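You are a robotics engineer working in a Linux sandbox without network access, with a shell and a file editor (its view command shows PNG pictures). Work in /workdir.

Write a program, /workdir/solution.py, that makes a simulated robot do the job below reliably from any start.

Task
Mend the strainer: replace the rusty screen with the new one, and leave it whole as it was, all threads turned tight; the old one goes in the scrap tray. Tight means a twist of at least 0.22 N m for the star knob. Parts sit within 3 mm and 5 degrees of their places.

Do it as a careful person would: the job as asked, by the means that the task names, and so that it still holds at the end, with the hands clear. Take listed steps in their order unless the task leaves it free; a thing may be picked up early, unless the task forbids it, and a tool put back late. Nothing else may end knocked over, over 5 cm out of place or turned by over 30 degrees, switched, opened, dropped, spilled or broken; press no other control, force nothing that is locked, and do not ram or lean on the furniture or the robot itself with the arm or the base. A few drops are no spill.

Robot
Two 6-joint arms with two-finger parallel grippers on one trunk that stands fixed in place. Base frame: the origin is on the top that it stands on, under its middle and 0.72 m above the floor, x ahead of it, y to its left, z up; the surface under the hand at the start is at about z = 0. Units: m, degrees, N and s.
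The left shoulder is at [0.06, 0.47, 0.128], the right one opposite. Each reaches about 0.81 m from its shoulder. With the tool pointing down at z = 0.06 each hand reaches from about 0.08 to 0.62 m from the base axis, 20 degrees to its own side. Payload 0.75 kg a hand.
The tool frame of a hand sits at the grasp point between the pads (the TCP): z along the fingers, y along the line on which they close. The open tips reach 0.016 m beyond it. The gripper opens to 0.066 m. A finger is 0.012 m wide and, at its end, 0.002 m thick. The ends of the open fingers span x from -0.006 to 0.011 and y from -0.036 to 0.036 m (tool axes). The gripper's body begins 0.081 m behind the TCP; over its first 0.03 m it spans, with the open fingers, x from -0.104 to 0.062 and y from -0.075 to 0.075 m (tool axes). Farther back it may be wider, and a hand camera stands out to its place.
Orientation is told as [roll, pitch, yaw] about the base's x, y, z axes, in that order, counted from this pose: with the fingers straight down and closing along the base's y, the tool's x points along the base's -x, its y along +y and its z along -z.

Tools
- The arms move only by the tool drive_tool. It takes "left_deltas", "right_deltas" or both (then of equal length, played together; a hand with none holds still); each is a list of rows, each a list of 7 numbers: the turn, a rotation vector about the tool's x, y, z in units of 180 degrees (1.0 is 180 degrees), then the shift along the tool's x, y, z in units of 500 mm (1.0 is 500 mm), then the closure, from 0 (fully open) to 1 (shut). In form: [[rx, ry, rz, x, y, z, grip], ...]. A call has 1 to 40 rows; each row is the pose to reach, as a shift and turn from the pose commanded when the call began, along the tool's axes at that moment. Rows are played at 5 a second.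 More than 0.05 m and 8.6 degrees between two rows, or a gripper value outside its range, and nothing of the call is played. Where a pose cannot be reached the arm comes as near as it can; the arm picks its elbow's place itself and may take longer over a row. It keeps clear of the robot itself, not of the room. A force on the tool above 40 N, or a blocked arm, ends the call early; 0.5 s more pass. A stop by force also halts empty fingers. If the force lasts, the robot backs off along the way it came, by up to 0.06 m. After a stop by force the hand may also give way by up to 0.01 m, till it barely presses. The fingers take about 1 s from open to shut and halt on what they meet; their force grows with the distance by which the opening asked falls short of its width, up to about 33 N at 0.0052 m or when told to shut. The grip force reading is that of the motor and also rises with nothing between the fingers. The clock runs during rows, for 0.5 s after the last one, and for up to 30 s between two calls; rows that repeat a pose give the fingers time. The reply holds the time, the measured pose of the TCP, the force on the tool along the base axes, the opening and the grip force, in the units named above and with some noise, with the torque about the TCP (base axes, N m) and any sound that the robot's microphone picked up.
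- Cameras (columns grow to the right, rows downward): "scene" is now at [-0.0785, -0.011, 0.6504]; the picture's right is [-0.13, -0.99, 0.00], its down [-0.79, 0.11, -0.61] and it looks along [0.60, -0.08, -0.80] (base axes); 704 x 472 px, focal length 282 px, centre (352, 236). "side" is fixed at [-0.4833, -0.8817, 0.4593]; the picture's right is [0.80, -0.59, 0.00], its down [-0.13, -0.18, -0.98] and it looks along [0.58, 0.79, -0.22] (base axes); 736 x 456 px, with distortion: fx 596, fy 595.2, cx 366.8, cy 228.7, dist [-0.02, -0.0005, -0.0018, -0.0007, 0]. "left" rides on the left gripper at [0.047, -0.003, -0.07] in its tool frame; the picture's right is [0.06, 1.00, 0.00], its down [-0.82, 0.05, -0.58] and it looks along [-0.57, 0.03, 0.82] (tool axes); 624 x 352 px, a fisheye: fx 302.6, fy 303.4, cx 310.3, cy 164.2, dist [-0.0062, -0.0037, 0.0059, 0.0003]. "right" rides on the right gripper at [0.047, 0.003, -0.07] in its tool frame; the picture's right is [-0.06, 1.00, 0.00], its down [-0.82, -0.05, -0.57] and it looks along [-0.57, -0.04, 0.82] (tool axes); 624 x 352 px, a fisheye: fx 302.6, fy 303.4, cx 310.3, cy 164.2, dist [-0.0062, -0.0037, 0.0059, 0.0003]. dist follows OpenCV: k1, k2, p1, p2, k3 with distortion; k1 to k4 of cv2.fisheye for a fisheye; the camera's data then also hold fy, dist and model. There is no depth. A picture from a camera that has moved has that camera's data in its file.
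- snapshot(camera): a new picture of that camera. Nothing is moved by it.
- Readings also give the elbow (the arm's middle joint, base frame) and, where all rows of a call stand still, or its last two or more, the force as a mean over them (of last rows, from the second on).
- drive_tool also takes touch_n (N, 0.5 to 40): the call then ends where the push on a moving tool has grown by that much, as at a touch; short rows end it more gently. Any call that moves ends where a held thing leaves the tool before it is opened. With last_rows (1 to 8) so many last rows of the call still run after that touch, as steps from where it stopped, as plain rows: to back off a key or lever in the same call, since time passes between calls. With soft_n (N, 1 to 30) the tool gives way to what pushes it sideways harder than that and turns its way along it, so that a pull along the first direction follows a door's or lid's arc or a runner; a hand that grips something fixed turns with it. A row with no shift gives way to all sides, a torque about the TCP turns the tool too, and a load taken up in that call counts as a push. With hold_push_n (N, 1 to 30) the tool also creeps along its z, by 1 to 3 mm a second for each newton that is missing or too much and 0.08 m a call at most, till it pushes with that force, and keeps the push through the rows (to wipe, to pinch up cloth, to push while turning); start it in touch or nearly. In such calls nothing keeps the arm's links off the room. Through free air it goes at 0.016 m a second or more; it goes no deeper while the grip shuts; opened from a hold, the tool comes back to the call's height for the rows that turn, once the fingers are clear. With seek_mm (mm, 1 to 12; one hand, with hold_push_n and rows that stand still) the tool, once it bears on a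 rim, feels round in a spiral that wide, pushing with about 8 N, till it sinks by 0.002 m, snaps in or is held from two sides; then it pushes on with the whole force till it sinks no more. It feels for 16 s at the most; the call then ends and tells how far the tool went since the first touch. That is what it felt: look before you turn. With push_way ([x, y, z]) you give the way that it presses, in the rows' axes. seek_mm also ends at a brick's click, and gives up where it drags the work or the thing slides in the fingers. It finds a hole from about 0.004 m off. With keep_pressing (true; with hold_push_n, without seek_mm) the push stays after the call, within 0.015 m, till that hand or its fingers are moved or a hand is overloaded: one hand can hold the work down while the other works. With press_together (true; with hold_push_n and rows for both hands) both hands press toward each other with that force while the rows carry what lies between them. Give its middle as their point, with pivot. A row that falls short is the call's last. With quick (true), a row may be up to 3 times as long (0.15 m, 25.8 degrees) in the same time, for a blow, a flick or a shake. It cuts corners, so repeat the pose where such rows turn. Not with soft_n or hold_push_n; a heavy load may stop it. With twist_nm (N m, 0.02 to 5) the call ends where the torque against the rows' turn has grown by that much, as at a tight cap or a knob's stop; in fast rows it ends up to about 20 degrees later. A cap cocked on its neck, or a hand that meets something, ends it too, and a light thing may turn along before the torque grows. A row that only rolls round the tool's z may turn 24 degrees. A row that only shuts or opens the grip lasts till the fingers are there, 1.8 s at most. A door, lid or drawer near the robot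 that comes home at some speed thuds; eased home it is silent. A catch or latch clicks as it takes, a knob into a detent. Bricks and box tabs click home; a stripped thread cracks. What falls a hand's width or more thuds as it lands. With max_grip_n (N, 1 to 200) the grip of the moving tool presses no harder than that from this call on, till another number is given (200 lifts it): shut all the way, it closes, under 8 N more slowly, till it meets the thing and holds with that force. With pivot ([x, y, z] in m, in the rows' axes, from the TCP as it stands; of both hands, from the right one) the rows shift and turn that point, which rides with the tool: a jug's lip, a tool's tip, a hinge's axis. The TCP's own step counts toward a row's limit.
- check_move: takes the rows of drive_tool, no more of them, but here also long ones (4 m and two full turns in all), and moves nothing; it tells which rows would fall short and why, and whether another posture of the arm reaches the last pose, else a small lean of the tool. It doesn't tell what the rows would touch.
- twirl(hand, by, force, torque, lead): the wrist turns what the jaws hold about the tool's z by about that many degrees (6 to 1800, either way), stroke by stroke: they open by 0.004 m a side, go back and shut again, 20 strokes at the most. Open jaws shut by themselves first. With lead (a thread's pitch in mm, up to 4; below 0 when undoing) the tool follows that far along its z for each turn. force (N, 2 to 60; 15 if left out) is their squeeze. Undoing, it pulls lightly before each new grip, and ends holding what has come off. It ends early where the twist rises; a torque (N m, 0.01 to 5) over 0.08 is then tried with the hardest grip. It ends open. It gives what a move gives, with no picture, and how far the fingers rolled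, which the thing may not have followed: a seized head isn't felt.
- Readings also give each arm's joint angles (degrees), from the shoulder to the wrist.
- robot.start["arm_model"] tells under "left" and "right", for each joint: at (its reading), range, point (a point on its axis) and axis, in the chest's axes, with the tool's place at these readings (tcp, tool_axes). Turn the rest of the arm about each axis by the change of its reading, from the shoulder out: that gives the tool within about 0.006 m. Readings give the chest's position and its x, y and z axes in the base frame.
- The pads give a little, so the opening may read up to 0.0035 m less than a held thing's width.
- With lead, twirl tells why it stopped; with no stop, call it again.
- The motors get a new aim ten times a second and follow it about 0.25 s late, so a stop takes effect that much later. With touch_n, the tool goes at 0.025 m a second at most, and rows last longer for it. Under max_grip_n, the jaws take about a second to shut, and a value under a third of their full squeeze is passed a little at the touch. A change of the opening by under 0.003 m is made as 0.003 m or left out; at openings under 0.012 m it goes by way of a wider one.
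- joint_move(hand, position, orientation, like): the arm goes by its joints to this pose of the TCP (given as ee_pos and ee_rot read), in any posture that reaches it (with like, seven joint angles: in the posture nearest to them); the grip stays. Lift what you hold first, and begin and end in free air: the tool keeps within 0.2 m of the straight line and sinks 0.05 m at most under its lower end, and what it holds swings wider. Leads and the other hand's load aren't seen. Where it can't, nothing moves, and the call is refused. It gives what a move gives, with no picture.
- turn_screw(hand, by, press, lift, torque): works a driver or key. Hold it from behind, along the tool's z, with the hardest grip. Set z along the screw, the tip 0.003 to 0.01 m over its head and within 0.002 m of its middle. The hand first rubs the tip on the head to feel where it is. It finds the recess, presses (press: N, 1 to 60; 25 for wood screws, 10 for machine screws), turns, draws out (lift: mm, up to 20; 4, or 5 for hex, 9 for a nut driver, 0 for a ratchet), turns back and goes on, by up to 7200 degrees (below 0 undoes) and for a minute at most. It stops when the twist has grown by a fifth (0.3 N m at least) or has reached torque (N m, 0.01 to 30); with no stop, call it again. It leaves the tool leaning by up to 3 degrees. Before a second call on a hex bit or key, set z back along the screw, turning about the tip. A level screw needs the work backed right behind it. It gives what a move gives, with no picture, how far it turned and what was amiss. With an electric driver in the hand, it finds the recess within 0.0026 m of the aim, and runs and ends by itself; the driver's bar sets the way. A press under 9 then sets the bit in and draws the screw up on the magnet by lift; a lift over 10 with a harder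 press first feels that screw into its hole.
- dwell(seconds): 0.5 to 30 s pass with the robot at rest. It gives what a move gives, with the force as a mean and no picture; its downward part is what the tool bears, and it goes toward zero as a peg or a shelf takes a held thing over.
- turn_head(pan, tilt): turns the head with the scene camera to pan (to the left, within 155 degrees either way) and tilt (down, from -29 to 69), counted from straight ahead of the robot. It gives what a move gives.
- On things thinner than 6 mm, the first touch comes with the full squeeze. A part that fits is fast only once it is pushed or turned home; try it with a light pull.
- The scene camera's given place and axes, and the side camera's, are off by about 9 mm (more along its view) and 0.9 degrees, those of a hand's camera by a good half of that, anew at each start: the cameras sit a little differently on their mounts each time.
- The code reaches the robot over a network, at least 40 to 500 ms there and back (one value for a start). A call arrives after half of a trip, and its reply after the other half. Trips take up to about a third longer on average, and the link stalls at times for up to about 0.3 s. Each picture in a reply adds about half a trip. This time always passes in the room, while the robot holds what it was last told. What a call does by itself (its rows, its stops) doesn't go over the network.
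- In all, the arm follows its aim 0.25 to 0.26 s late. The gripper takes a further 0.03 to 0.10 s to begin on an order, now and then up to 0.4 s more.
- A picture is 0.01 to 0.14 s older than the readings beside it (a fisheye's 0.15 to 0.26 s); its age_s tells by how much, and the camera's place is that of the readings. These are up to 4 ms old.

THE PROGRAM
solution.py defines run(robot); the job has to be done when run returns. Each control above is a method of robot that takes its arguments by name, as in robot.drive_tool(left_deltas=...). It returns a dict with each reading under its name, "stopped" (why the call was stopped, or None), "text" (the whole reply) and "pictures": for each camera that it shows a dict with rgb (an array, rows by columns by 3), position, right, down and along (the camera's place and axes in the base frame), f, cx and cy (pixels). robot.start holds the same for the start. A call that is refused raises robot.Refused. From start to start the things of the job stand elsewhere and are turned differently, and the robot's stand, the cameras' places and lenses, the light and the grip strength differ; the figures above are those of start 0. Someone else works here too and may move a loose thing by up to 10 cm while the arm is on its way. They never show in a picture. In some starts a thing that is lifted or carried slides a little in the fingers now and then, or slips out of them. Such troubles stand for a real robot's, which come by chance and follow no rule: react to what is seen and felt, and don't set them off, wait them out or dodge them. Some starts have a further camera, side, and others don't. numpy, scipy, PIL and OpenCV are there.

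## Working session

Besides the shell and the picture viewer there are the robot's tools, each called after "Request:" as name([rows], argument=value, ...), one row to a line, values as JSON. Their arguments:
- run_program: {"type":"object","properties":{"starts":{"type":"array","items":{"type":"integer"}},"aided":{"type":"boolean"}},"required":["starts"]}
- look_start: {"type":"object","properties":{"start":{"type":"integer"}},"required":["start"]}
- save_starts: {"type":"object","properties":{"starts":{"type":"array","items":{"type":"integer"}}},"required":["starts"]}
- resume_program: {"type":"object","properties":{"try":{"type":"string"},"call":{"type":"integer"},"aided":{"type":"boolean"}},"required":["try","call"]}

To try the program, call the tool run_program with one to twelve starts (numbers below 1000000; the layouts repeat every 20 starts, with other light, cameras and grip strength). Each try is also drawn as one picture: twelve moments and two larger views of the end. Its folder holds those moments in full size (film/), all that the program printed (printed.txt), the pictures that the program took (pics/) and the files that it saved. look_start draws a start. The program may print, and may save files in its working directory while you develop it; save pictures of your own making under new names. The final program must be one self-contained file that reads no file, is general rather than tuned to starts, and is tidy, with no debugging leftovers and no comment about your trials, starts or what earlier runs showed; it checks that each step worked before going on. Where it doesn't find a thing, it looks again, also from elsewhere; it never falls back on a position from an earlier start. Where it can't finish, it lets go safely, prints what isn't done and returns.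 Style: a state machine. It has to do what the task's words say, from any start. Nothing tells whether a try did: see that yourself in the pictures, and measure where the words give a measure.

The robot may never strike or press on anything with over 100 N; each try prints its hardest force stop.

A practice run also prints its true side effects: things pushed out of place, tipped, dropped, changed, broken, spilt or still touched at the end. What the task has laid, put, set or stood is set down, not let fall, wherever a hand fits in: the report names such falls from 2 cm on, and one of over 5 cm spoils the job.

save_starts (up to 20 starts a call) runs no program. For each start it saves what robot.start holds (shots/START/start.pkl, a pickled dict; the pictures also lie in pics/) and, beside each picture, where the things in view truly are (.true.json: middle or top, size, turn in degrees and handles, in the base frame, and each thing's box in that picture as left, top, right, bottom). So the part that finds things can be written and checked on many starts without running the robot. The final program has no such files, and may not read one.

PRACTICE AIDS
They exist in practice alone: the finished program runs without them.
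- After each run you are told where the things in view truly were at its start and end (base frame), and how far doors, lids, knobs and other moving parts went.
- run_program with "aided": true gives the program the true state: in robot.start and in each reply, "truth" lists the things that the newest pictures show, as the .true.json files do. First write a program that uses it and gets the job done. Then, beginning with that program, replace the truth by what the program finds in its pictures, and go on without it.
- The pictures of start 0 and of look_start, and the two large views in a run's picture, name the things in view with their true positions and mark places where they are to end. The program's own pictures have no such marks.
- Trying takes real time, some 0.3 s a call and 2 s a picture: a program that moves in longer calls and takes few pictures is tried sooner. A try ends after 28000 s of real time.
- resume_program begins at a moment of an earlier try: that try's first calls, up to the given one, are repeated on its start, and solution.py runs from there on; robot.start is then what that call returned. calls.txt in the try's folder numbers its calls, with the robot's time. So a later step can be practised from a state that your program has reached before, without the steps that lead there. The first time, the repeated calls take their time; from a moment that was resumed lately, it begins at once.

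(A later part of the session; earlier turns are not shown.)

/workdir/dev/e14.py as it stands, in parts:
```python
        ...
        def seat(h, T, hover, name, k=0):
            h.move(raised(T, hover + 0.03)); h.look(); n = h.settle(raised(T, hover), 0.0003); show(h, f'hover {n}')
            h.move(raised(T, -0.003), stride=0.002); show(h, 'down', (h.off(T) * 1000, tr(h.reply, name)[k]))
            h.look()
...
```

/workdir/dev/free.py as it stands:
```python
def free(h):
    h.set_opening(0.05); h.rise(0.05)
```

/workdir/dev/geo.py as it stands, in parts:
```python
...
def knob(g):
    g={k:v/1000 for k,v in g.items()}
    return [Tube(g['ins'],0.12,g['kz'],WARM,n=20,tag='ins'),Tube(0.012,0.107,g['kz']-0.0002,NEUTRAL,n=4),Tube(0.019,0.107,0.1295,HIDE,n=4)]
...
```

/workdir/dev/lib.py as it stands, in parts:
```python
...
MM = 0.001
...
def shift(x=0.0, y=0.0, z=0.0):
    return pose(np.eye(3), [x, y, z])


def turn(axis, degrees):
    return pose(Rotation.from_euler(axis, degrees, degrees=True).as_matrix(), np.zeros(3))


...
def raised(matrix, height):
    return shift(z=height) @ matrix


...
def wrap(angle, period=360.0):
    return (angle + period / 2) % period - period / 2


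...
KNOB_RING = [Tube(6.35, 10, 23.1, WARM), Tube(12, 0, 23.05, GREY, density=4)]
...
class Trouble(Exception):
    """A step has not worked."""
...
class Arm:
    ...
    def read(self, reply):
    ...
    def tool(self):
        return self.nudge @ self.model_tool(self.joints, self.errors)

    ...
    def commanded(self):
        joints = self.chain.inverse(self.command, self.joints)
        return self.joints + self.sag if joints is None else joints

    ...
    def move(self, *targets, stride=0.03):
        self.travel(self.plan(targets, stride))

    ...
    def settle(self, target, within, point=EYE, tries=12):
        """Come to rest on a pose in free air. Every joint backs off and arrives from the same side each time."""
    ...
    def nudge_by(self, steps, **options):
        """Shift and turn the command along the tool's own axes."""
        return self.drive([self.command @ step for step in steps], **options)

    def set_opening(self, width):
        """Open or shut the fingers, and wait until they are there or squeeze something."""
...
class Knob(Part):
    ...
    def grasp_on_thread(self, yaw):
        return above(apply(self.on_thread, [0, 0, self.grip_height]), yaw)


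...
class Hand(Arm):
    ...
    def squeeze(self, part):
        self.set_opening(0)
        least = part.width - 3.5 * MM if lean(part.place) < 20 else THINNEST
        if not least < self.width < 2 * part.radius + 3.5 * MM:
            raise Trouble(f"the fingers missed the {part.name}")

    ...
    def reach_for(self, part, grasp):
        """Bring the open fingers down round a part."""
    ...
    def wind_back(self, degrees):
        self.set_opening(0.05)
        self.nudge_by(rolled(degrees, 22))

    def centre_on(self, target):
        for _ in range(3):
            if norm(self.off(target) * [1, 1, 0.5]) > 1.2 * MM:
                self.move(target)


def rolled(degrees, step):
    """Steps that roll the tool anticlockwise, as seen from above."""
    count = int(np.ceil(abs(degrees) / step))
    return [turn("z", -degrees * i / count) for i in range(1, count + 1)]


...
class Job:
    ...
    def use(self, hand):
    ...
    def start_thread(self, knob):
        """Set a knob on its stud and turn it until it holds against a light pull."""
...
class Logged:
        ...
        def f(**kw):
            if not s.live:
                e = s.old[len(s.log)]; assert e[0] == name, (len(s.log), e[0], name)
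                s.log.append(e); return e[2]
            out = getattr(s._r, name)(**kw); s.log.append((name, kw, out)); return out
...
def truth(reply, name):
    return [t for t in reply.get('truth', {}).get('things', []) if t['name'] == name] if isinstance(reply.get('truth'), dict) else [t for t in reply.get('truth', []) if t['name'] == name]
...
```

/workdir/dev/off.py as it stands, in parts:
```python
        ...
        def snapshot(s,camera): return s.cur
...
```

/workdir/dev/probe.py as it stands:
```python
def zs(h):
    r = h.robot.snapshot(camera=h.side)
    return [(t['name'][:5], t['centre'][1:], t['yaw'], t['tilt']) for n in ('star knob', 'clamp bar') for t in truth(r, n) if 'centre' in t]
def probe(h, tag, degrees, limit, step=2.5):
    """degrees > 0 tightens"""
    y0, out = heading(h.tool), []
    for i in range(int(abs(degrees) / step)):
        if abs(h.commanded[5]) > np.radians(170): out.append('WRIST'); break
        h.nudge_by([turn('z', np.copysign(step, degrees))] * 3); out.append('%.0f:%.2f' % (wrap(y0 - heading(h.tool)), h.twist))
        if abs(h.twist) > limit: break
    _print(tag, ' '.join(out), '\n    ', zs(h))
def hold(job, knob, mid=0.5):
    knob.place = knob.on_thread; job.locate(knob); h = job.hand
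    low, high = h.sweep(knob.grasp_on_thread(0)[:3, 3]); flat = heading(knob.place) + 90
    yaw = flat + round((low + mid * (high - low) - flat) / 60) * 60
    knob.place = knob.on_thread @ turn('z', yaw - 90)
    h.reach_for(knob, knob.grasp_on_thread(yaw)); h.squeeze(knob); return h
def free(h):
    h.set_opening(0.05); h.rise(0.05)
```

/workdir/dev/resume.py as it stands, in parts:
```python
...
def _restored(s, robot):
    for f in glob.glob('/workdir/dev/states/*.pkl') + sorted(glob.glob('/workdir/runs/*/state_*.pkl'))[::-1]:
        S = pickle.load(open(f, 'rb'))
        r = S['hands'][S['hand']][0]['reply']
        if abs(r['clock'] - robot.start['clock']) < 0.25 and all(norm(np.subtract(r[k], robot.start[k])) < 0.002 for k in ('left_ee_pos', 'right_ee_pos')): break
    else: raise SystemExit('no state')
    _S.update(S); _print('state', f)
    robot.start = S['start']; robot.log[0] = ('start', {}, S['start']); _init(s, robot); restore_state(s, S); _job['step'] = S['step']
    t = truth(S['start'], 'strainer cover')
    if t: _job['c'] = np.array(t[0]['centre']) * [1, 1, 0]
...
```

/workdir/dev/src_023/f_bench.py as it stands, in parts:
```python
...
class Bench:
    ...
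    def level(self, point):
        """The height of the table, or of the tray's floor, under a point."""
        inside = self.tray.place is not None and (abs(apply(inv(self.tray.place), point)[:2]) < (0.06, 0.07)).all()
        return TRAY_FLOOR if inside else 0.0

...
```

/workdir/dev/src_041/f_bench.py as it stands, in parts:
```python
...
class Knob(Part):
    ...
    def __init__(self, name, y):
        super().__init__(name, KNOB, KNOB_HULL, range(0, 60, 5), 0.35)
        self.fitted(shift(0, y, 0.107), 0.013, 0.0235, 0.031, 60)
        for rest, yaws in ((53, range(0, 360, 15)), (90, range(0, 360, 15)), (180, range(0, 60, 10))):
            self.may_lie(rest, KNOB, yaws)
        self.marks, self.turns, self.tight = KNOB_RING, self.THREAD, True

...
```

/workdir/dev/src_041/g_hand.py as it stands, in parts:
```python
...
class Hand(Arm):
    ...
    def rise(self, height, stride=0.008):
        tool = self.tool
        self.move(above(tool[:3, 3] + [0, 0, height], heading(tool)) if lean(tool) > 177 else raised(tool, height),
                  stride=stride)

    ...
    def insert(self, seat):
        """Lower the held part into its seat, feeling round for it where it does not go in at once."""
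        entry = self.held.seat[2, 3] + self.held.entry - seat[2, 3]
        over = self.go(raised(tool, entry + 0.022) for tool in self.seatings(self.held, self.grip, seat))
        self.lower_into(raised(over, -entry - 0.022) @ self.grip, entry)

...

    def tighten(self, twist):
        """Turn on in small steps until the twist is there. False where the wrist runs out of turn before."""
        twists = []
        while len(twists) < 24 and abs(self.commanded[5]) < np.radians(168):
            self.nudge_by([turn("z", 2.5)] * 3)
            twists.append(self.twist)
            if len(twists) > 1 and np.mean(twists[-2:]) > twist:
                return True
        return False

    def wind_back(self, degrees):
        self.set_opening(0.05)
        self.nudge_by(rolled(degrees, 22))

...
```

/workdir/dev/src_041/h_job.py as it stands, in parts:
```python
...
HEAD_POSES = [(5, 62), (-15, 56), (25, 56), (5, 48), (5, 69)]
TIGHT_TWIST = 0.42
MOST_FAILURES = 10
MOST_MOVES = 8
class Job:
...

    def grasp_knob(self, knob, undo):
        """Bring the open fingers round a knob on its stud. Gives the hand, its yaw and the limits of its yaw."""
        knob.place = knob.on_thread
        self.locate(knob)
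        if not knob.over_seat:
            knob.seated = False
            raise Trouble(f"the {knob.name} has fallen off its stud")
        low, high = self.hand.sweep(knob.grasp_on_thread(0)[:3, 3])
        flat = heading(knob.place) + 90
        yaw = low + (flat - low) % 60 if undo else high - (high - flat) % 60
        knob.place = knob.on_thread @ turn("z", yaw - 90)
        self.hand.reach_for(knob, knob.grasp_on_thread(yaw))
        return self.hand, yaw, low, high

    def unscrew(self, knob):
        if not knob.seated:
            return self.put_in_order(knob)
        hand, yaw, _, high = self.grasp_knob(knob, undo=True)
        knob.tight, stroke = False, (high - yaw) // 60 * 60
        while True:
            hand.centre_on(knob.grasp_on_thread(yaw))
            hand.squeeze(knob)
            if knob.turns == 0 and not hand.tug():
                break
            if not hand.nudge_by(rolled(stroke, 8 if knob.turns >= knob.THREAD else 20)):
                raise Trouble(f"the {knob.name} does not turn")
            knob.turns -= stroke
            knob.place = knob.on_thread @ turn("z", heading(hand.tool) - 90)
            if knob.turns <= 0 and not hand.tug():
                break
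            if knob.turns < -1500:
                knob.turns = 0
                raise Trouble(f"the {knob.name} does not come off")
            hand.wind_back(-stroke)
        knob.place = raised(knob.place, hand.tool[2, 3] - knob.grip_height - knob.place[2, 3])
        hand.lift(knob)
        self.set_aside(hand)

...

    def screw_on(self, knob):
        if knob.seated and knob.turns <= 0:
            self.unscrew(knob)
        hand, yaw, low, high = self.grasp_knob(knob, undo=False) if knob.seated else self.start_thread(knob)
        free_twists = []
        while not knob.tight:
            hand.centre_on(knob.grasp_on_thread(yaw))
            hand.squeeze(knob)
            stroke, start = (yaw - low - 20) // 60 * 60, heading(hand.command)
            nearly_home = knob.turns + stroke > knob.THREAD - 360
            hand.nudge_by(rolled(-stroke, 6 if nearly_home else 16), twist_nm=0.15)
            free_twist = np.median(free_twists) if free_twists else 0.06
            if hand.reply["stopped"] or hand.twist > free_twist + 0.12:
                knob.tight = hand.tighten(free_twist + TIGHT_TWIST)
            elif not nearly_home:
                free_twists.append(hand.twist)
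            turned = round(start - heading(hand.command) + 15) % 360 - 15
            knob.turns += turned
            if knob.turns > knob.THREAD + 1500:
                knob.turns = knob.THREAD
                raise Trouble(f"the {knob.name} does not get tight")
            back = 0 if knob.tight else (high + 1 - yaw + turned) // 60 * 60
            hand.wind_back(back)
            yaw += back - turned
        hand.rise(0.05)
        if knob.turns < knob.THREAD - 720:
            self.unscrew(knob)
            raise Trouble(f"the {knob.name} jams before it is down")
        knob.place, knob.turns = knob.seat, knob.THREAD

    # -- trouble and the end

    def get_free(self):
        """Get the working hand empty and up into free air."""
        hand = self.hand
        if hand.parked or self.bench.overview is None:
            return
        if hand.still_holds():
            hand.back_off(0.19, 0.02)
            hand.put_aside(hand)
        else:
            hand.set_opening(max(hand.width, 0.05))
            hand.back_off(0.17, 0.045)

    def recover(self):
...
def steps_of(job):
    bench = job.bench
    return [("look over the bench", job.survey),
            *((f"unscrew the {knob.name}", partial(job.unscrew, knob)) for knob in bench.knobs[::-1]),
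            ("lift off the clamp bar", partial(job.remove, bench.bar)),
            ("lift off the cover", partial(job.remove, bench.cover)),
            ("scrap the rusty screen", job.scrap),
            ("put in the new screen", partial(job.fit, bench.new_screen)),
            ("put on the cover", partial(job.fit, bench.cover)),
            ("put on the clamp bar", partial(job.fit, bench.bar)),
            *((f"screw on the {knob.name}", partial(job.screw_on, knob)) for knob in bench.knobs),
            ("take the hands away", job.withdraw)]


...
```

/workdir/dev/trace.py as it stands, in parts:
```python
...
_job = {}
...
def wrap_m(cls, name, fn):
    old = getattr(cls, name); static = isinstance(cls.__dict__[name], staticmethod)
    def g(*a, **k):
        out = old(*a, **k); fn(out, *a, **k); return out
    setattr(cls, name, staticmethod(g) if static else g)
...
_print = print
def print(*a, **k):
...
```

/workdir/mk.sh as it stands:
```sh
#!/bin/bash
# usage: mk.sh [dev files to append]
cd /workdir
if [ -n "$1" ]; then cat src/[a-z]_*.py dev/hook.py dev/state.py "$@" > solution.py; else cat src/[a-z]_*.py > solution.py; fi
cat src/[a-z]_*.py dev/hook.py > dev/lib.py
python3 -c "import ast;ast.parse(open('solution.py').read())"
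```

```bash
cd /workdir
cat > dev/e27.py <<'E'
REPLAY = ('049_start200', 267)
def run_down(job, knob, to):
    hand, yaw, low, high = job.start_thread(knob)
    while knob.turns < to - 1:
        hand.centre_on(knob.grasp_on_thread(yaw)); hand.squeeze(knob)
        stroke = min((yaw - low - 20) // 60 * 60, to - knob.turns)
        hand.nudge_by(rolled(-stroke, 16)); knob.turns += stroke
        hand.wind_back(stroke if knob.turns < to - 1 else stroke // 60 * 60)
    zs(hand); hand.centre_on(knob.grasp_on_thread(yaw)); hand.squeeze(knob); return hand
_steps_of = steps_of
def bare(job):
    L, R = job.bench.knobs
    h = run_down(job, L, 2100)
    probe(h, 'bare stud from 2100', 150, .6, 4)
    for i in range(10): h.nudge_by([turn('z', -4)] * 3)
    h.nudge_by(rolled(-36, 6)); h.set_opening(.05); L.turns = 2160
    for dz, dx, step, rows in [(dz, dx, 3, 1) for dz in (0, -4, -8) for dx in (-2, 0, 2, 4)] + [(-4, 0, 1.5, 3), (-4, 0, 1.5, 3), (-4, 0, 6, 1), (-4, 0, 3, 1)]:
        t = raised(L.grasp_on_thread(-20), dz * MM) @ shift(-dx * MM)
        h.move(raised(t, .012)); h.settle(t, .5 * MM); h.squeeze(L); out = []
        for i in range(int(21 / step)):
            h.nudge_by([turn('z', step)] * rows); out.append(h.twist)
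        _print(dz, dx, step, 'z %.1f' % (h.tool[2, 3] * 1e3), h.reply['left_gripper_force'], h.width, out, 'sound' in h.reply['text']); h.set_opening(.05)
    free(h)
def steps_of(job): return _steps_of(job)[:4] + [('bare', partial(bare, job))]
E
./mk.sh dev/trace.py dev/probe.py dev/e27.py
```

```text
(no output)
```

Request:
resume_program(try="049_start200", call=267, aided=true)

```text
start 200: the program ran to its end; ended at 977 s after 220 calls; force stops 0; side effects: none; picture: runs/055_start200/film.png
truly, at the start (base frame, m): new screen middle [0.294, 0.132, 0.034], turned -38.0 degrees; strainer cover middle [0.2, 0.1, 0.075], turned -90.0 degrees; clamp bar middle [0.2, 0.1, 0.1], turned -90.0 degrees; star knob middle [0.2, 0.156, 0.118], turned -90.0 degrees; star knob middle [0.2, 0.044, 0.118], turned -90.0 degrees; scrap tray top [0.29, -0.125, 0.004], turned -90.0 degrees; leaflet middle [0.475, 0.19, 0.133], turned -89.0 degrees; burner cap middle [0.16, -0.26, 0.009], turned -102.0 degrees
truly, at the end (base frame, m): new screen middle [0.294, 0.132, 0.034], turned -38.0 degrees; strainer cover middle [0.2, 0.1, 0.075], turned -90.0 degrees; clamp bar middle [0.081, 0.158, 0.007], turned -90.0 degrees; star knob middle [0.2, 0.156, 0.118], turned 161.0 degrees; star knob middle [0.303, 0.318, 0.012], turned 150.0 degrees; scrap tray top [0.29, -0.125, 0.004], turned -90.0 degrees; leaflet middle [0.475, 0.19, 0.133], turned -89.0 degrees; burner cap middle [0.16, -0.26, 0.009], turned -102.0 degrees; scrap tray middle [0.29, -0.125, 0.015], turned -90.0 degrees
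bare stud from 2100 3:0.10 8:0.00 11:0.01 16:0.02 19:0.08 23:0.06 28:0.06 31:0.10 35:0.07 39:0.07 43:0.16 47:0.20 51:0.23 54:0.33 58:0.38 62:0.33 64:0.87 
     [('star ', [0.156, 0.118], 160.0, 0), ('star ', [0.318, 0.012], 150.0, 0), ('clamp', [0.158, 0.007], -90.0, 0)]
0 -2 3 z 129.8 29.1 0.0333 [0.62, 0.84, 0.71, 0.74, 0.74, 0.71, 0.72] False
0 0 3 z 128.2 28.2 0.035 [0.6, 0.94, 1.0, 1.08, 1.16, 1.55, 0.9] False
0 2 3 z 128.6 28.6 0.035 [0.59, 0.87, 0.89, 1.02, 1.15, 1.47, 0.83] False
0 4 3 z 129.4 29.1 0.035 [0.74, 0.96, 0.99, 1.09, 1.13, 1.51, 0.84] False
-4 -2 3 z 124.3 29.0 0.0334 [0.51, 0.73, 0.87, 0.86, 0.92, 0.88, 0.89] False
-4 0 3 z 125.8 28.9 0.035 [0.67, 0.91, 0.96, 1.16, 1.22, 1.47, 0.99] False
-4 2 3 z 123.3 29.3 0.0349 [0.57, 0.82, 0.97, 1.02, 1.18, 1.49, 0.81] False
-4 4 3 z 125.4 28.4 0.0349 [0.56, 0.8, 0.94, 1.02, 1.21, 1.49, 0.86] False
-8 -2 3 z 118.2 28.9 0.0323 [0.69, 0.73, 0.76, 0.78, 0.78, 0.82, 0.82] False
-8 0 3 z 120.2 28.7 0.0338 [0.58, 0.89, 0.96, 1.08, 1.1, 1.41, 0.95] False
-8 2 3 z 121.1 29.2 0.0349 [0.57, 0.84, 0.9, 1.05, 1.15, 1.46, 0.9] False
-8 4 3 z 120.1 29.3 0.0338 [0.62, 0.85, 0.94, 1.02, 1.14, 1.54, 0.88] False
-4 0 1.5 z 124.9 28.9 0.0347 [0.38, 0.56, 0.69, 0.87, 0.94, 1.06, 1.1, 1.17, 1.3, 1.19, 1.31, 1.53, 1.79, 0.91] False
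-4 0 1.5 z 126.9 29.4 0.0349 [0.36, 0.6, 0.75, 0.86, 0.92, 0.92, 0.96, 0.95, 1.01, 1.06, 1.23, 1.48, 1.82, 0.87] False
-4 0 6 z 125.2 29.1 0.0338 [0.84, 1.17, 1.52] False
-4 0 3 z 126.6 28.4 0.035 [0.65, 0.84, 0.98, 1.23, 1.18, 1.48, 0.96] False
calls 488 clock 977.2 real 360 cpu 36
```

```bash
cd /workdir
cat > dev/e28.py <<'E'
def tk(h, knob):
    return [t for t in truth(h.robot.snapshot(camera=h.side), 'star knob') if abs(t['centre'][1] - .1 - knob.seat[1, 3]) < .01 and t['centre'][2] > .1][0]
def grip(job, knob, flat):
    h = job.hand; t = raised(knob.grasp_on_thread(flat), -.003) @ shift(-.002)
    h.move(raised(t, .012)); h.settle(t, .5 * MM); h.squeeze(knob)
def untouched(job):
    L, R = job.bench.knobs; h = job.use(job.hands[0])
    h.reach_for(L, L.grasp_on_thread(30)); grip(job, L, 30); h.nudge_by(rolled(14, 4))
    for k in range(4):
        out = []
        for i in range(20 if k == 0 else 9):
            h.nudge_by([turn('z', 2)] * 2); tw = h.twist; t = tk(h, L)
            out.append('%d:%.2f(%d)%s' % (wrap(-80 - t['yaw']), tw, round(t['centre'][2] * 1000) - 110, '!' * ('sound' in h.reply['text'])))
        _print(' '.join(out)); h.set_opening(.05); grip(job, L, t['yaw'] + 120)
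    out = []
    for i in range(30):
        h.nudge_by([turn('z', -3)] * 2); tw = h.twist; t = tk(h, L); out.append('%d:%.2f' % (wrap(-80 - t['yaw']), tw))
    _print(' '.join(out)); free(h)
_steps_of = steps_of
def steps_of(job): return _steps_of(job)[:1] + [('exp', partial(untouched, job))]
E
./mk.sh dev/trace.py dev/free.py dev/e28.py
```

```text
(no output)
```

Request:
run_program(starts=[200], aided=true)

```text
start 200: the program ran to its end; ended at 243 s after 208 calls; force stops 0; side effects: none; picture: runs/056_start200/film.png
truly, at the start (base frame, m): new screen middle [0.294, 0.132, 0.034], turned -38.0 degrees; strainer cover middle [0.2, 0.1, 0.075], turned -90.0 degrees; clamp bar middle [0.2, 0.1, 0.1], turned -90.0 degrees; star knob middle [0.2, 0.156, 0.118], turned -90.0 degrees; star knob middle [0.2, 0.044, 0.118], turned -90.0 degrees; scrap tray top [0.29, -0.125, 0.004], turned -90.0 degrees; leaflet middle [0.475, 0.19, 0.133], turned -89.0 degrees; burner cap middle [0.16, -0.26, 0.009], turned -102.0 degrees
truly, at the end (base frame, m): new screen middle [0.294, 0.132, 0.034], turned -38.0 degrees; strainer cover middle [0.2, 0.1, 0.075], turned -90.0 degrees; clamp bar middle [0.2, 0.1, 0.1], turned -90.0 degrees; star knob middle [0.2, 0.156, 0.119], turned -40.0 degrees; star knob middle [0.2, 0.044, 0.118], turned -90.0 degrees; scrap tray top [0.29, -0.125, 0.004], turned -90.0 degrees; leaflet middle [0.475, 0.19, 0.133], turned -89.0 degrees; burner cap middle [0.16, -0.26, 0.009], turned -102.0 degrees; scrap tray middle [0.29, -0.125, 0.015], turned -90.0 degrees
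-2:0.12(8) -1:0.12(8) 2:0.14(8) 4:0.17(8) 5:0.25(8) 7:0.25(8) 9:0.27(8) 11:0.30(8) 12:0.32(8) 14:0.36(8) 16:0.43(8) 17:0.45(8) 19:0.52(8) 21:0.54(8) 22:0.64(8) 24:0.64(8) 25:0.66(8) 26:0.78(8) 28:0.73(8) 30:0.81(8)
30:0.37(8) 30:0.58(8) 31:0.70(8) 31:0.80(8) 32:0.95(8) 33:0.99(8) 34:1.05(8) 36:1.06(8) 37:1.07(8)
37:0.42(8) 37:0.61(8) 38:0.74(8) 38:0.86(8) 39:0.85(8) 39:0.85(8) 40:0.94(8) 41:1.06(8) 41:1.04(8)
42:0.29(8) 42:0.52(8) 42:0.66(8) 42:0.81(8) 43:0.85(8) 44:1.01(8) 44:0.93(8) 45:0.97(8) 46:0.96(8)
45:-0.54 45:-0.77 44:-0.88 43:-1.03 42:-1.09 39:-1.04 36:-0.96 33:-0.88 29:-0.76 26:-0.67 23:-0.60 19:-0.46 16:-0.37 13:-0.31 9:-0.26 6:-0.22 3:-0.13 0:-0.10 -4:-0.11 -7:-0.08 -10:-0.12 -14:-0.09 -17:-0.10 -20:-0.10 -24:-0.10 -27:-0.08 -30:-0.11 -33:-0.08 -37:-0.06 -40:-0.06
calls 209 clock 242.8 real 410 cpu 25
```

```bash
cd /workdir && python3 - <<'E'
import sys; sys.path.insert(0,'/workdir/dev'); from ed import *
cut('src/g_hand.py','    def tighten(self, twist):','    def wind_back(', '''    def tighten(self, twist):
        """Turn on in small steps until a twist is there, the fingers slip or the turn is used up. Gives the most."""
        twists, most = [], 0.0
        while most < twist and len(twists) < 40 and abs(self.commanded[5]) < np.radians(168):
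            self.nudge_by([turn("z", 2.5)] * 3)
            twists.append(self.twist)
            most = max(most, sum(twists[-2:]) / 2)
            if twists[-1] < most - 0.25:
                break
        return most

''')
sub('src/f_bench.py','self.marks, self.turns, self.tight = KNOB_RING','self.marks, self.turns, self.down = KNOB_RING')
sub('src/h_job.py','TIGHT_TWIST = 0.42\n','SNUG_TWIST, TIGHT_TWISTS = 0.2, (0.85, 0.7, 0.55, 0.4)\nPAD_MIDDLE = 0.002\n')
sub('src/h_job.py','knob.tight, stroke = False','knob.down, stroke = False')
sub('src/h_job.py','    def grasp_knob(self, knob, undo):','    def grasp_knob(self, knob, undo, aside=0.0):')
sub('src/h_job.py','            knob.seated = False\n','            knob.seated = knob.down = False\n')
sub('src/h_job.py','self.hand.reach_for(knob, knob.grasp_on_thread(yaw))','self.hand.reach_for(knob, knob.grasp_on_thread(yaw) @ shift(-aside))')
sub('src/h_job.py','    def screw_on(self, knob):\n','    def screw_on(self, knob):\n        """Run a knob down until it bears on the bar, and ease it a little, so that the bar can come level."""\n')
sub('src/h_job.py','while not knob.tight:','while not knob.down:')
sub('src/h_job.py','''                knob.tight = hand.tighten(free_twist + TIGHT_TWIST)
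''','''                knob.down = hand.tighten(free_twist + SNUG_TWIST) >= free_twist + SNUG_TWIST
                if knob.down:
                    hand.nudge_by(rolled(12, 4))
''')
sub('src/h_job.py','does not get tight")','does not come down on the bar")')
sub('src/h_job.py','back = 0 if knob.tight else','back = 0 if knob.down else')
sub('src/h_job.py','''        knob.place, knob.turns = knob.seat, knob.THREAD
''','''        knob.place, knob.turns = knob.seat, knob.THREAD

    def tighten(self, knob):
        """Turn a knob tight with a good margin, since the bar rocks; with less of it where the fingers slip."""
        if not knob.down:
            self.screw_on(knob)
        hand, _, _, _ = self.grasp_knob(knob, undo=False, aside=PAD_MIDDLE)
        hand.squeeze(knob)
        wanted = TIGHT_TWISTS[min(self.failures, len(TIGHT_TWISTS) - 1)]
        twist = hand.tighten(wanted)
        knob.down = twist > SNUG_TWIST
        hand.set_opening(0.05)
        hand.rise(0.05)
        if twist < wanted:
            raise Trouble(f"the {knob.name} has taken only {twist:.2f} N m")
''')
sub('src/h_job.py','''            ("take the hands away"''','''            *((f"tighten the {knob.name}", partial(job.tighten, knob)) for knob in bench.knobs[::-1]),
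            ("take the hands away"''')
E
grep -n "tight" dev/state.py dev/inject.py dev/resume.py | head
cat > dev/e29.py <<'E'
def tk(h, knob):
    return [t for t in truth(h.robot.snapshot(camera=h.side), 'star knob') if abs(t['centre'][1] - _job['c'][1] - knob.seat[1, 3]) < .01 and t['centre'][2] > .1][0]
def undo(job, knob, by):
    h = job.grasp_knob(knob, True, PAD_MIDDLE)[0]; knob.y = tk(h, knob)['yaw']; h.squeeze(knob); tw = []
    for i in range(5): h.nudge_by([turn('z', -2.5)] * 2); tw.append(h.twist)
    h.nudge_by(rolled(by, 5)); knob.undone = min(tw); return h
def flip(h, knob):
    for i in range(30):
        t = tk(h, knob)
        if t['centre'][2] < .1185: break
        h.nudge_by([turn('z', 3)])
    _print(knob.name[:5], 'final angle past design', wrap(t['yaw'] - knob.y) + 1.5, 'steps', i, 'undo twist', knob.undone)
def measure(job):
    L, R = job.bench.knobs
    _print('sounds', {l for e in job.robot.log for l in e[2].get('text', '').split('\n') if 'sound' in l})
    h = undo(job, L, 90); h.set_opening(.05); h.rise(.05)
    h = undo(job, R, 35); flip(h, R); h.nudge_by(rolled(60, 8)); h.set_opening(.05); h.rise(.05)
    h = job.grasp_knob(L, False)[0]; h.squeeze(L); h.nudge_by(rolled(-wrap(tk(h, L)['yaw'] - L.y - 45), 8)); flip(h, L); h.set_opening(.05); h.rise(.05)
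wrap_m(Hand, 'tighten', lambda o, s, t: _print('tighten %.2f of %.2f' % (o, t), end='; '))
_steps_of = steps_of
def steps_of(job): return _steps_of(job)[:-1] + [('measure', partial(measure, job))]
E
./mk.sh dev/trace.py dev/e29.py; grep -n "def grasp_knob" -A14 src/h_job.py
```

```text
dev/state.py:8:    things = {t.name: {k: v for k, v in t.__dict__.items() if k in ('place', 'last_seen', 'seated', 'yaw_taken', 'turns', 'tight')} for t in job.bench.things}
232:    def grasp_knob(self, knob, undo, aside=0.0):
233-        """Bring the open fingers round a knob on its stud. Gives the hand, its yaw and the limits of its yaw."""
234-        knob.place = knob.on_thread
235-        self.locate(knob)
236-        if not knob.over_seat:
237-            knob.seated = knob.down = False
238-            raise Trouble(f"the {knob.name} has fallen off its stud")
239-        low, high = self.hand.sweep(knob.grasp_on_thread(0)[:3, 3])
240-        flat = heading(knob.place) + 90
241-        yaw = low + (flat - low) % 60 if undo else high - (high - flat) % 60
242-        knob.place = knob.on_thread @ turn("z", yaw - 90)
243-        self.hand.reach_for(knob, knob.grasp_on_thread(yaw) @ shift(-aside))
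244-        return self.hand, yaw, low, high
245-
246-    def unscrew(self, knob):
```

Request:
run_program(starts=[160,161,166,173], aided=true)

```text
start 160: the program ran to its end; ended at 121 s after 45 calls; force stops 0; side effects: none; picture: runs/057_start160/film.png
truly, at the start (base frame, m): new screen middle [0.294, 0.132, 0.034], turned -38.0 degrees; strainer cover middle [0.2, 0.1, 0.075], turned -90.0 degrees; clamp bar middle [0.2, 0.1, 0.1], turned -90.0 degrees; star knob middle [0.2, 0.156, 0.118], turned -90.0 degrees; star knob middle [0.2, 0.044, 0.118], turned -90.0 degrees; scrap tray top [0.29, -0.125, 0.004], turned -90.0 degrees; leaflet middle [0.475, 0.19, 0.133], turned -89.0 degrees; burner cap middle [0.16, -0.26, 0.009], turned -102.0 degrees; scrap tray middle [0.29, -0.125, 0.015], turned -90.0 degrees
truly, at the end (base frame, m): new screen middle [0.294, 0.132, 0.034], turned -38.0 degrees; strainer cover middle [0.2, 0.1, 0.075], turned -90.0 degrees; clamp bar middle [0.2, 0.1, 0.1], turned -90.0 degrees; star knob middle [0.2, 0.156, 0.118], turned -90.0 degrees; star knob middle [0.2, 0.044, 0.118], turned -90.0 degrees; scrap tray top [0.29, -0.125, 0.004], turned -90.0 degrees; burner cap middle [0.16, -0.26, 0.009], turned -102.0 degrees; leaflet middle [0.475, 0.19, 0.133], turned -89.0 degrees; scrap tray middle [0.29, -0.125, 0.015], turned -90.0 degrees
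 placed(KNOB_RING, knob.seat)]
                                                           ^^^^^^^^^^
AttributeError: 'Knob' object has no attribute 'tight'. Did you mean: 'height'?

35 trouble: 'Knob' object has no attribute 'tight'
   self.look()
    ~~~~~~~~~^^
  File "solution.py", line 2145, in g
    out = old(*a, **k); fn(out, *a, **k); return out
  File "solution.py", line 1209, in look
    self.sight(view, self.bench.landmarks(), self.bench.surroundings() + self.load)
                     ~~~~~~~~~~~~~~~~~~~~^^
  File "solution.py", line 1058, in landmarks
    return placed(BODY) + [piece for knob in self.knobs if knob.tight for piece in placed(KNOB_RING, knob.seat)]
                                                           ^^^^^^^^^^
AttributeError: 'Knob' object has no attribute 'tight'. Did you mean: 'height'?

40 trouble: 'Knob' object has no attribute 'tight'
   self.look()
    ~~~~~~~~~^^
  File "solution.py", line 2145, in g
    out = old(*a, **k); fn(out, *a, **k); return out
  File "solution.py", line 1209, in look
    self.sight(view, self.bench.landmarks(), self.bench.surroundings() + self.load)
                     ~~~~~~~~~~~~~~~~~~~~^^
  File "solution.py", line 1058, in landmarks
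    return placed(BODY) + [piece for knob in self.knobs if knob.tight for piece in placed(KNOB_RING, knob.seat)]
                                                           ^^^^^^^^^^
AttributeError: 'Knob' object has no attribute 'tight'. Did you mean: 'height'?

43 trouble: 'Knob' object has no attribute 'tight'
   self.look()
    ~~~~~~~~~^^
  File "solution.py", line 2145, in g
    out = old(*a, **k); fn(out, *a, **k); return out
  File "solution.py", line 1209, in look
    self.sight(view, self.bench.landmarks(), self.bench.surroundings() + self.load)
                     ~~~~~~~~~~~~~~~~~~~~^^
  File "solution.py", line 1058, in landmarks
    return placed(BODY) + [piece for knob in self.knobs if knob.tight for piece in placed(KNOB_RING, knob.seat)]
                                                           ^^^^^^^^^^
AttributeError: 'Knob' object has no attribute 'tight'. Did you mean: 'height'?

45 not done: unscrew the right star knob; unscrew the left star knob; lift off the clamp bar; lift off the cover; scrap the rusty screen; put in the new screen; put on the cover; put on the clamp bar; screw on the left star knob; screw on the right star knob; tighten the right star knob; tighten the left star knob; measure
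calls 46 clock 120.7 real 146 cpu 51

start 161: the program ran to its end; ended at 147 s after 45 calls; force stops 0; side effects: none; picture: runs/057_start161/film.png
truly, at the start (base frame, m): new screen middle [0.061, 0.196, 0.034], turned -41.0 degrees; strainer cover middle [0.2, 0.0, 0.075], turned -90.0 degrees; clamp bar middle [0.2, 0.0, 0.1], turned -90.0 degrees; star knob middle [0.2, 0.056, 0.118], turned -90.0 degrees; star knob middle [0.2, -0.056, 0.118], turned -90.0 degrees; scrap tray top [0.29, -0.225, 0.004], turned -90.0 degrees; leaflet middle [0.412, 0.128, 0.133], turned -73.0 degrees; scrap tray middle [0.29, -0.225, 0.015], turned -90.0 degrees; burner cap middle [0.16, -0.36, 0.009], turned -102.0 degrees
truly, at the end (base frame, m): new screen middle [0.061, 0.196, 0.034], turned -41.0 degrees; strainer cover middle [0.2, 0.0, 0.075], turned -90.0 degrees; clamp bar middle [0.2, 0.0, 0.1], turned -90.0 degrees; star knob middle [0.2, 0.056, 0.118], turned -90.0 degrees; star knob middle [0.2, -0.056, 0.118], turned -90.0 degrees; scrap tray top [0.29, -0.225, 0.004], turned -90.0 degrees; burner cap middle [0.16, -0.36, 0.009], turned -102.0 degrees; scrap tray middle [0.29, -0.225, 0.015], turned -90.0 degrees; leaflet middle [0.412, 0.128, 0.133], turned -73.0 degrees
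 placed(KNOB_RING, knob.seat)]
                                                           ^^^^^^^^^^
AttributeError: 'Knob' object has no attribute 'tight'. Did you mean: 'height'?

35 trouble: 'Knob' object has no attribute 'tight'
   self.look()
    ~~~~~~~~~^^
  File "solution.py", line 2145, in g
    out = old(*a, **k); fn(out, *a, **k); return out
  File "solution.py", line 1209, in look
    self.sight(view, self.bench.landmarks(), self.bench.surroundings() + self.load)
                     ~~~~~~~~~~~~~~~~~~~~^^
  File "solution.py", line 1058, in landmarks
    return placed(BODY) + [piece for knob in self.knobs if knob.tight for piece in placed(KNOB_RING, knob.seat)]
                                                           ^^^^^^^^^^
AttributeError: 'Knob' object has no attribute 'tight'. Did you mean: 'height'?

40 trouble: 'Knob' object has no attribute 'tight'
   self.look()
    ~~~~~~~~~^^
  File "solution.py", line 2145, in g
    out = old(*a, **k); fn(out, *a, **k); return out
  File "solution.py", line 1209, in look
    self.sight(view, self.bench.landmarks(), self.bench.surroundings() + self.load)
                     ~~~~~~~~~~~~~~~~~~~~^^
  File "solution.py", line 1058, in landmarks
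    return placed(BODY) + [piece for knob in self.knobs if knob.tight for piece in placed(KNOB_RING, knob.seat)]
                                                           ^^^^^^^^^^
AttributeError: 'Knob' object has no attribute 'tight'. Did you mean: 'height'?

43 trouble: 'Knob' object has no attribute 'tight'
   self.look()
    ~~~~~~~~~^^
  File "solution.py", line 2145, in g
    out = old(*a, **k); fn(out, *a, **k); return out
  File "solution.py", line 1209, in look
    self.sight(view, self.bench.landmarks(), self.bench.surroundings() + self.load)
                     ~~~~~~~~~~~~~~~~~~~~^^
  File "solution.py", line 1058, in landmarks
    return placed(BODY) + [piece for knob in self.knobs if knob.tight for piece in placed(KNOB_RING, knob.seat)]
                                                           ^^^^^^^^^^
AttributeError: 'Knob' object has no attribute 'tight'. Did you mean: 'height'?

45 not done: unscrew the right star knob; unscrew the left star knob; lift off the clamp bar; lift off the cover; scrap the rusty screen; put in the new screen; put on the cover; put on the clamp bar; screw on the left star knob; screw on the right star knob; tighten the right star knob; tighten the left star knob; measure
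calls 46 clock 147.1 real 172 cpu 66

start 166: the program ran to its end; ended at 127 s after 54 calls; force stops 0; side effects: none; picture: runs/057_start166/film.png
truly, at the start (base frame, m): new screen middle [0.165, 0.168, 0.034], turned 9.0 degrees; strainer cover middle [0.1, 0.05, 0.075], turned -90.0 degrees; clamp bar middle [0.1, 0.05, 0.1], turned -90.0 degrees; star knob middle [0.1, 0.106, 0.118], turned -90.0 degrees; star knob middle [0.1, -0.006, 0.118], turned -90.0 degrees; scrap tray top [0.19, -0.175, 0.004], turned -90.0 degrees; leaflet middle [0.331, 0.158, 0.133], turned -83.0 degrees; burner cap middle [0.06, -0.31, 0.009], turned -102.0 degrees; scrap tray middle [0.19, -0.175, 0.015], turned -90.0 degrees
truly, at the end (base frame, m): new screen middle [0.165, 0.168, 0.034], turned 9.0 degrees; strainer cover middle [0.1, 0.05, 0.075], turned -90.0 degrees; clamp bar middle [0.1, 0.05, 0.1], turned -90.0 degrees; star knob middle [0.1, 0.106, 0.118], turned -90.0 degrees; star knob middle [0.1, -0.006, 0.118], turned -90.0 degrees; scrap tray top [0.19, -0.175, 0.004], turned -90.0 degrees; leaflet middle [0.331, 0.158, 0.133], turned -83.0 degrees; burner cap middle [0.06, -0.31, 0.009], turned -102.0 degrees; scrap tray middle [0.19, -0.175, 0.015], turned -90.0 degrees
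 placed(KNOB_RING, knob.seat)]
                                                           ^^^^^^^^^^
AttributeError: 'Knob' object has no attribute 'tight'. Did you mean: 'height'?

42 trouble: 'Knob' object has no attribute 'tight'
   self.look()
    ~~~~~~~~~^^
  File "solution.py", line 2145, in g
    out = old(*a, **k); fn(out, *a, **k); return out
  File "solution.py", line 1209, in look
    self.sight(view, self.bench.landmarks(), self.bench.surroundings() + self.load)
                     ~~~~~~~~~~~~~~~~~~~~^^
  File "solution.py", line 1058, in landmarks
    return placed(BODY) + [piece for knob in self.knobs if knob.tight for piece in placed(KNOB_RING, knob.seat)]
                                                           ^^^^^^^^^^
AttributeError: 'Knob' object has no attribute 'tight'. Did you mean: 'height'?

48 trouble: 'Knob' object has no attribute 'tight'
   self.look()
    ~~~~~~~~~^^
  File "solution.py", line 2145, in g
    out = old(*a, **k); fn(out, *a, **k); return out
  File "solution.py", line 1209, in look
    self.sight(view, self.bench.landmarks(), self.bench.surroundings() + self.load)
                     ~~~~~~~~~~~~~~~~~~~~^^
  File "solution.py", line 1058, in landmarks
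    return placed(BODY) + [piece for knob in self.knobs if knob.tight for piece in placed(KNOB_RING, knob.seat)]
                                                           ^^^^^^^^^^
AttributeError: 'Knob' object has no attribute 'tight'. Did you mean: 'height'?

52 trouble: 'Knob' object has no attribute 'tight'
   self.look()
    ~~~~~~~~~^^
  File "solution.py", line 2145, in g
    out = old(*a, **k); fn(out, *a, **k); return out
  File "solution.py", line 1209, in look
    self.sight(view, self.bench.landmarks(), self.bench.surroundings() + self.load)
                     ~~~~~~~~~~~~~~~~~~~~^^
  File "solution.py", line 1058, in landmarks
    return placed(BODY) + [piece for knob in self.knobs if knob.tight for piece in placed(KNOB_RING, knob.seat)]
                                                           ^^^^^^^^^^
AttributeError: 'Knob' object has no attribute 'tight'. Did you mean: 'height'?

54 not done: unscrew the right star knob; unscrew the left star knob; lift off the clamp bar; lift off the cover; scrap the rusty screen; put in the new screen; put on the cover; put on the clamp bar; screw on the left star knob; screw on the right star knob; tighten the right star knob; tighten the left star knob; measure
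calls 55 clock 127.1 real 152 cpu 49

start 173: the program ran to its end; ended at 163 s after 54 calls; force stops 0; side effects: none; picture: runs/057_start173/film.png
truly, at the start (base frame, m): new screen middle [0.12, 0.213, 0.034], turned -4.0 degrees; strainer cover middle [0.15, 0.05, 0.075], turned -90.0 degrees; clamp bar middle [0.15, 0.05, 0.1], turned -90.0 degrees; star knob middle [0.15, 0.106, 0.118], turned -90.0 degrees; star knob middle [0.15, -0.006, 0.118], turned -90.0 degrees; scrap tray top [0.24, -0.175, 0.004], turned -90.0 degrees; leaflet middle [0.426, 0.118, 0.133], turned -91.0 degrees; scrap tray middle [0.24, -0.175, 0.015], turned -90.0 degrees; burner cap middle [0.11, -0.31, 0.009], turned -102.0 degrees
truly, at the end (base frame, m): new screen middle [0.12, 0.213, 0.034], turned -4.0 degrees; strainer cover middle [0.15, 0.05, 0.075], turned -90.0 degrees; clamp bar middle [0.15, 0.05, 0.1], turned -90.0 degrees; star knob middle [0.15, 0.106, 0.118], turned -90.0 degrees; star knob middle [0.15, -0.006, 0.118], turned -90.0 degrees; scrap tray top [0.24, -0.175, 0.004], turned -90.0 degrees; burner cap middle [0.11, -0.31, 0.009], turned -102.0 degrees; scrap tray middle [0.24, -0.175, 0.015], turned -90.0 degrees; leaflet middle [0.426, 0.118, 0.133], turned -91.0 degrees
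 placed(KNOB_RING, knob.seat)]
                                                           ^^^^^^^^^^
AttributeError: 'Knob' object has no attribute 'tight'. Did you mean: 'height'?

42 trouble: 'Knob' object has no attribute 'tight'
   self.look()
    ~~~~~~~~~^^
  File "solution.py", line 2145, in g
    out = old(*a, **k); fn(out, *a, **k); return out
  File "solution.py", line 1209, in look
    self.sight(view, self.bench.landmarks(), self.bench.surroundings() + self.load)
                     ~~~~~~~~~~~~~~~~~~~~^^
  File "solution.py", line 1058, in landmarks
    return placed(BODY) + [piece for knob in self.knobs if knob.tight for piece in placed(KNOB_RING, knob.seat)]
                                                           ^^^^^^^^^^
AttributeError: 'Knob' object has no attribute 'tight'. Did you mean: 'height'?

48 trouble: 'Knob' object has no attribute 'tight'
   self.look()
    ~~~~~~~~~^^
  File "solution.py", line 2145, in g
    out = old(*a, **k); fn(out, *a, **k); return out
  File "solution.py", line 1209, in look
    self.sight(view, self.bench.landmarks(), self.bench.surroundings() + self.load)
                     ~~~~~~~~~~~~~~~~~~~~^^
  File "solution.py", line 1058, in landmarks
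    return placed(BODY) + [piece for knob in self.knobs if knob.tight for piece in placed(KNOB_RING, knob.seat)]
                                                           ^^^^^^^^^^
AttributeError: 'Knob' object has no attribute 'tight'. Did you mean: 'height'?

52 trouble: 'Knob' object has no attribute 'tight'
   self.look()
    ~~~~~~~~~^^
  File "solution.py", line 2145, in g
    out = old(*a, **k); fn(out, *a, **k); return out
  File "solution.py", line 1209, in look
    self.sight(view, self.bench.landmarks(), self.bench.surroundings() + self.load)
                     ~~~~~~~~~~~~~~~~~~~~^^
  File "solution.py", line 1058, in landmarks
    return placed(BODY) + [piece for knob in self.knobs if knob.tight for piece in placed(KNOB_RING, knob.seat)]
                                                           ^^^^^^^^^^
AttributeError: 'Knob' object has no attribute 'tight'. Did you mean: 'height'?

54 not done: unscrew the right star knob; unscrew the left star knob; lift off the clamp bar; lift off the cover; scrap the rusty screen; put in the new screen; put on the cover; put on the clamp bar; screw on the left star knob; screw on the right star knob; tighten the right star knob; tighten the left star knob; measure
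calls 55 clock 162.5 real 184 cpu 66
```

```bash
cd /workdir && sed -i 's/if knob.tight for piece/if knob.down for piece/' src/f_bench.py && sed -i "s/'turns', 'tight')/'turns', 'down')/" dev/state.py && cat > dev/lint.py <<'E'
import ast, glob, builtins, collections, numpy as np, re
src = ''.join(open(f).read() for f in sorted(glob.glob('/workdir/src/[a-z]_*.py'))); T = ast.parse(src)
N = list(ast.walk(T))
stored = {n.attr for n in N if isinstance(n, ast.Attribute) and isinstance(n.ctx, ast.Store)}
defs = {n.name for n in N if isinstance(n, (ast.FunctionDef, ast.ClassDef))}
names = {n.id for n in N if isinstance(n, ast.Name) and isinstance(n.ctx, ast.Store)} | {n.arg for n in N if isinstance(n, ast.arg)}
imps = {(a.asname or a.name) for n in N if isinstance(n, (ast.Import, ast.ImportFrom)) for a in n.names}
loadA = {n.attr for n in N if isinstance(n, ast.Attribute) and isinstance(n.ctx, ast.Load)}
loadN = {n.id for n in N if isinstance(n, ast.Name) and isinstance(n.ctx, ast.Load)}
import cv2, itertools, scipy.ndimage
from scipy.spatial.transform import Rotation
lib = set().union(*map(dir, (np, np.ndarray, np.linalg, np.random, np.random.Generator, cv2, cv2.fisheye, itertools, Rotation, list, dict, str, scipy.ndimage, np.fft)))
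print('unknown attrs', loadA - stored - defs - names - lib)
print('unknown names', loadN - names - defs - imps - set(dir(builtins)) - {n.name for n in N if isinstance(n, ast.ExceptHandler)})
print('unused', (stored | defs | imps | {n for n in names if n.isupper()}) - loadA - loadN - {'run', '__init__'})
for f in N:
    if isinstance(f, ast.FunctionDef):
        S = {n.id for n in ast.walk(f) if isinstance(n, ast.Name) and isinstance(n.ctx, ast.Store)} | {a.arg for a in f.args.args}
        U = S - {n.id for n in ast.walk(f) if isinstance(n, ast.Name) and isinstance(n.ctx, ast.Load)} - {'_', 'self'}
        if U: print('unused local', f.name, U)
print('long', [i + 1 for i, l in enumerate(src.split('\n')) if len(l) > 120])
E
python3 dev/lint.py; ./mk.sh dev/trace.py dev/e29.py
```

```text
unknown attrs {'dwell', 'joint_move', 'snapshot', 'drive_tool', 'Enum', 'turn_head'}
unknown names set()
unused {'at_height'}
unused local edges {'eye'}
long []
```

```bash
cd /workdir && grep -n "at_height" -A6 src/*.py; grep -n "def edges" -B8 -A12 src/b_solids.py
```

```text
src/d_vision.py:39:    def at_height(self, pixels, height):
src/d_vision.py-40-        rays, eye = self.rays(pixels), self.camera[:3, 3]
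src/d_vision.py-41-        return eye + rays * (height - eye[2]) / np.minimum(rays[..., 2:], -1e-3)
src/d_vision.py-42-
src/d_vision.py-43-    def shows(self, pixels, margin=4):
src/d_vision.py-44-        rows, columns = self.blocked.shape
src/d_vision.py-45-        inside = ((pixels > margin) & (pixels < np.array([columns, rows]) - 1 - margin)).all(-1)
24-        following = np.roll(corners, -1, 0)
25-        outward = (following - corners)[:, ::-1] * [1, -1] / norm(following - corners, axis=1, keepdims=True)
26-        self.normals = np.vstack([np.c_[outward, np.zeros(len(corners))], [0, 0, 1], [0, 0, -1]])
27-        self.offsets = np.r_[(outward * corners).sum(1), high, -low]
28-        ends = [pair for a, b in zip(corners, following) for pair in (
29-            ([*a, low], [*b, low]), ([*a, high], [*b, high]), ([*a, low], [*a, high]))]
30-        self.samples = joined([line(a, b, int(norm(np.subtract(a, b)) / (spacing * MM) + 0.7)) for a, b in ends])
31-
32:    def edges(self, eye):
33-        return self.samples
34-
35-    def distance(self, points):
36-        return (points @ self.normals.T - self.offsets).max(1)
37-
38-    def hit(self, eye, rays):
39-        slope = rays @ self.normals.T
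40-        reach = (self.offsets - self.normals @ eye) / np.where(slope == 0, 1e-15, slope)
41-        near, far = np.where(slope < 0, reach, 0).max(1), np.where(slope >= 0, reach, np.inf).min(1)
42-        return np.where(near < far, near, np.inf)
43-
44-
--
48-    def __init__(self, radius, low, high, look, place=EYE, bore=0.0, density=32):
49-        self.radius, self.low, self.high, self.bore = radius * MM, low * MM, high * MM, bore * MM
50-        self.look, self.place, self.density = look, place, density
51-        angle = (np.arange(density) + 0.5) * 2 * np.pi / density
52-        circle = np.c_[np.cos(angle), np.sin(angle), 0 * angle]
53-        self.rims = [(circle * r + [0, 0, z], np.cross([0, 0, 1], circle))
54-                     for r in (self.radius, self.bore) if r for z in (self.low, self.high)]
55-
56:    def edges(self, eye):
57-        spread = np.arccos(self.radius / max(self.radius, norm(eye[:2])))
58-        flanks = [self.radius * np.array([np.cos(angle), np.sin(angle)])
59-                  for angle in np.arctan2(eye[1], eye[0]) + np.array([-spread, spread])]
60-        return joined(self.rims + [line([*xy, self.low], [*xy, self.high], max(2, self.density // 4))
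61-                                   for xy in flanks])
62-
63-    def distance(self, points):
64-        across = norm(points[:, :2], axis=1)
65-        outside = np.c_[np.maximum(across - self.radius, self.bore - across if self.bore else -np.inf),
66-                        np.maximum(points[:, 2] - self.high, self.low - points[:, 2])]
67-        return norm(np.maximum(outside, 0), axis=1) + np.minimum(outside.max(1), 0)
68-
```

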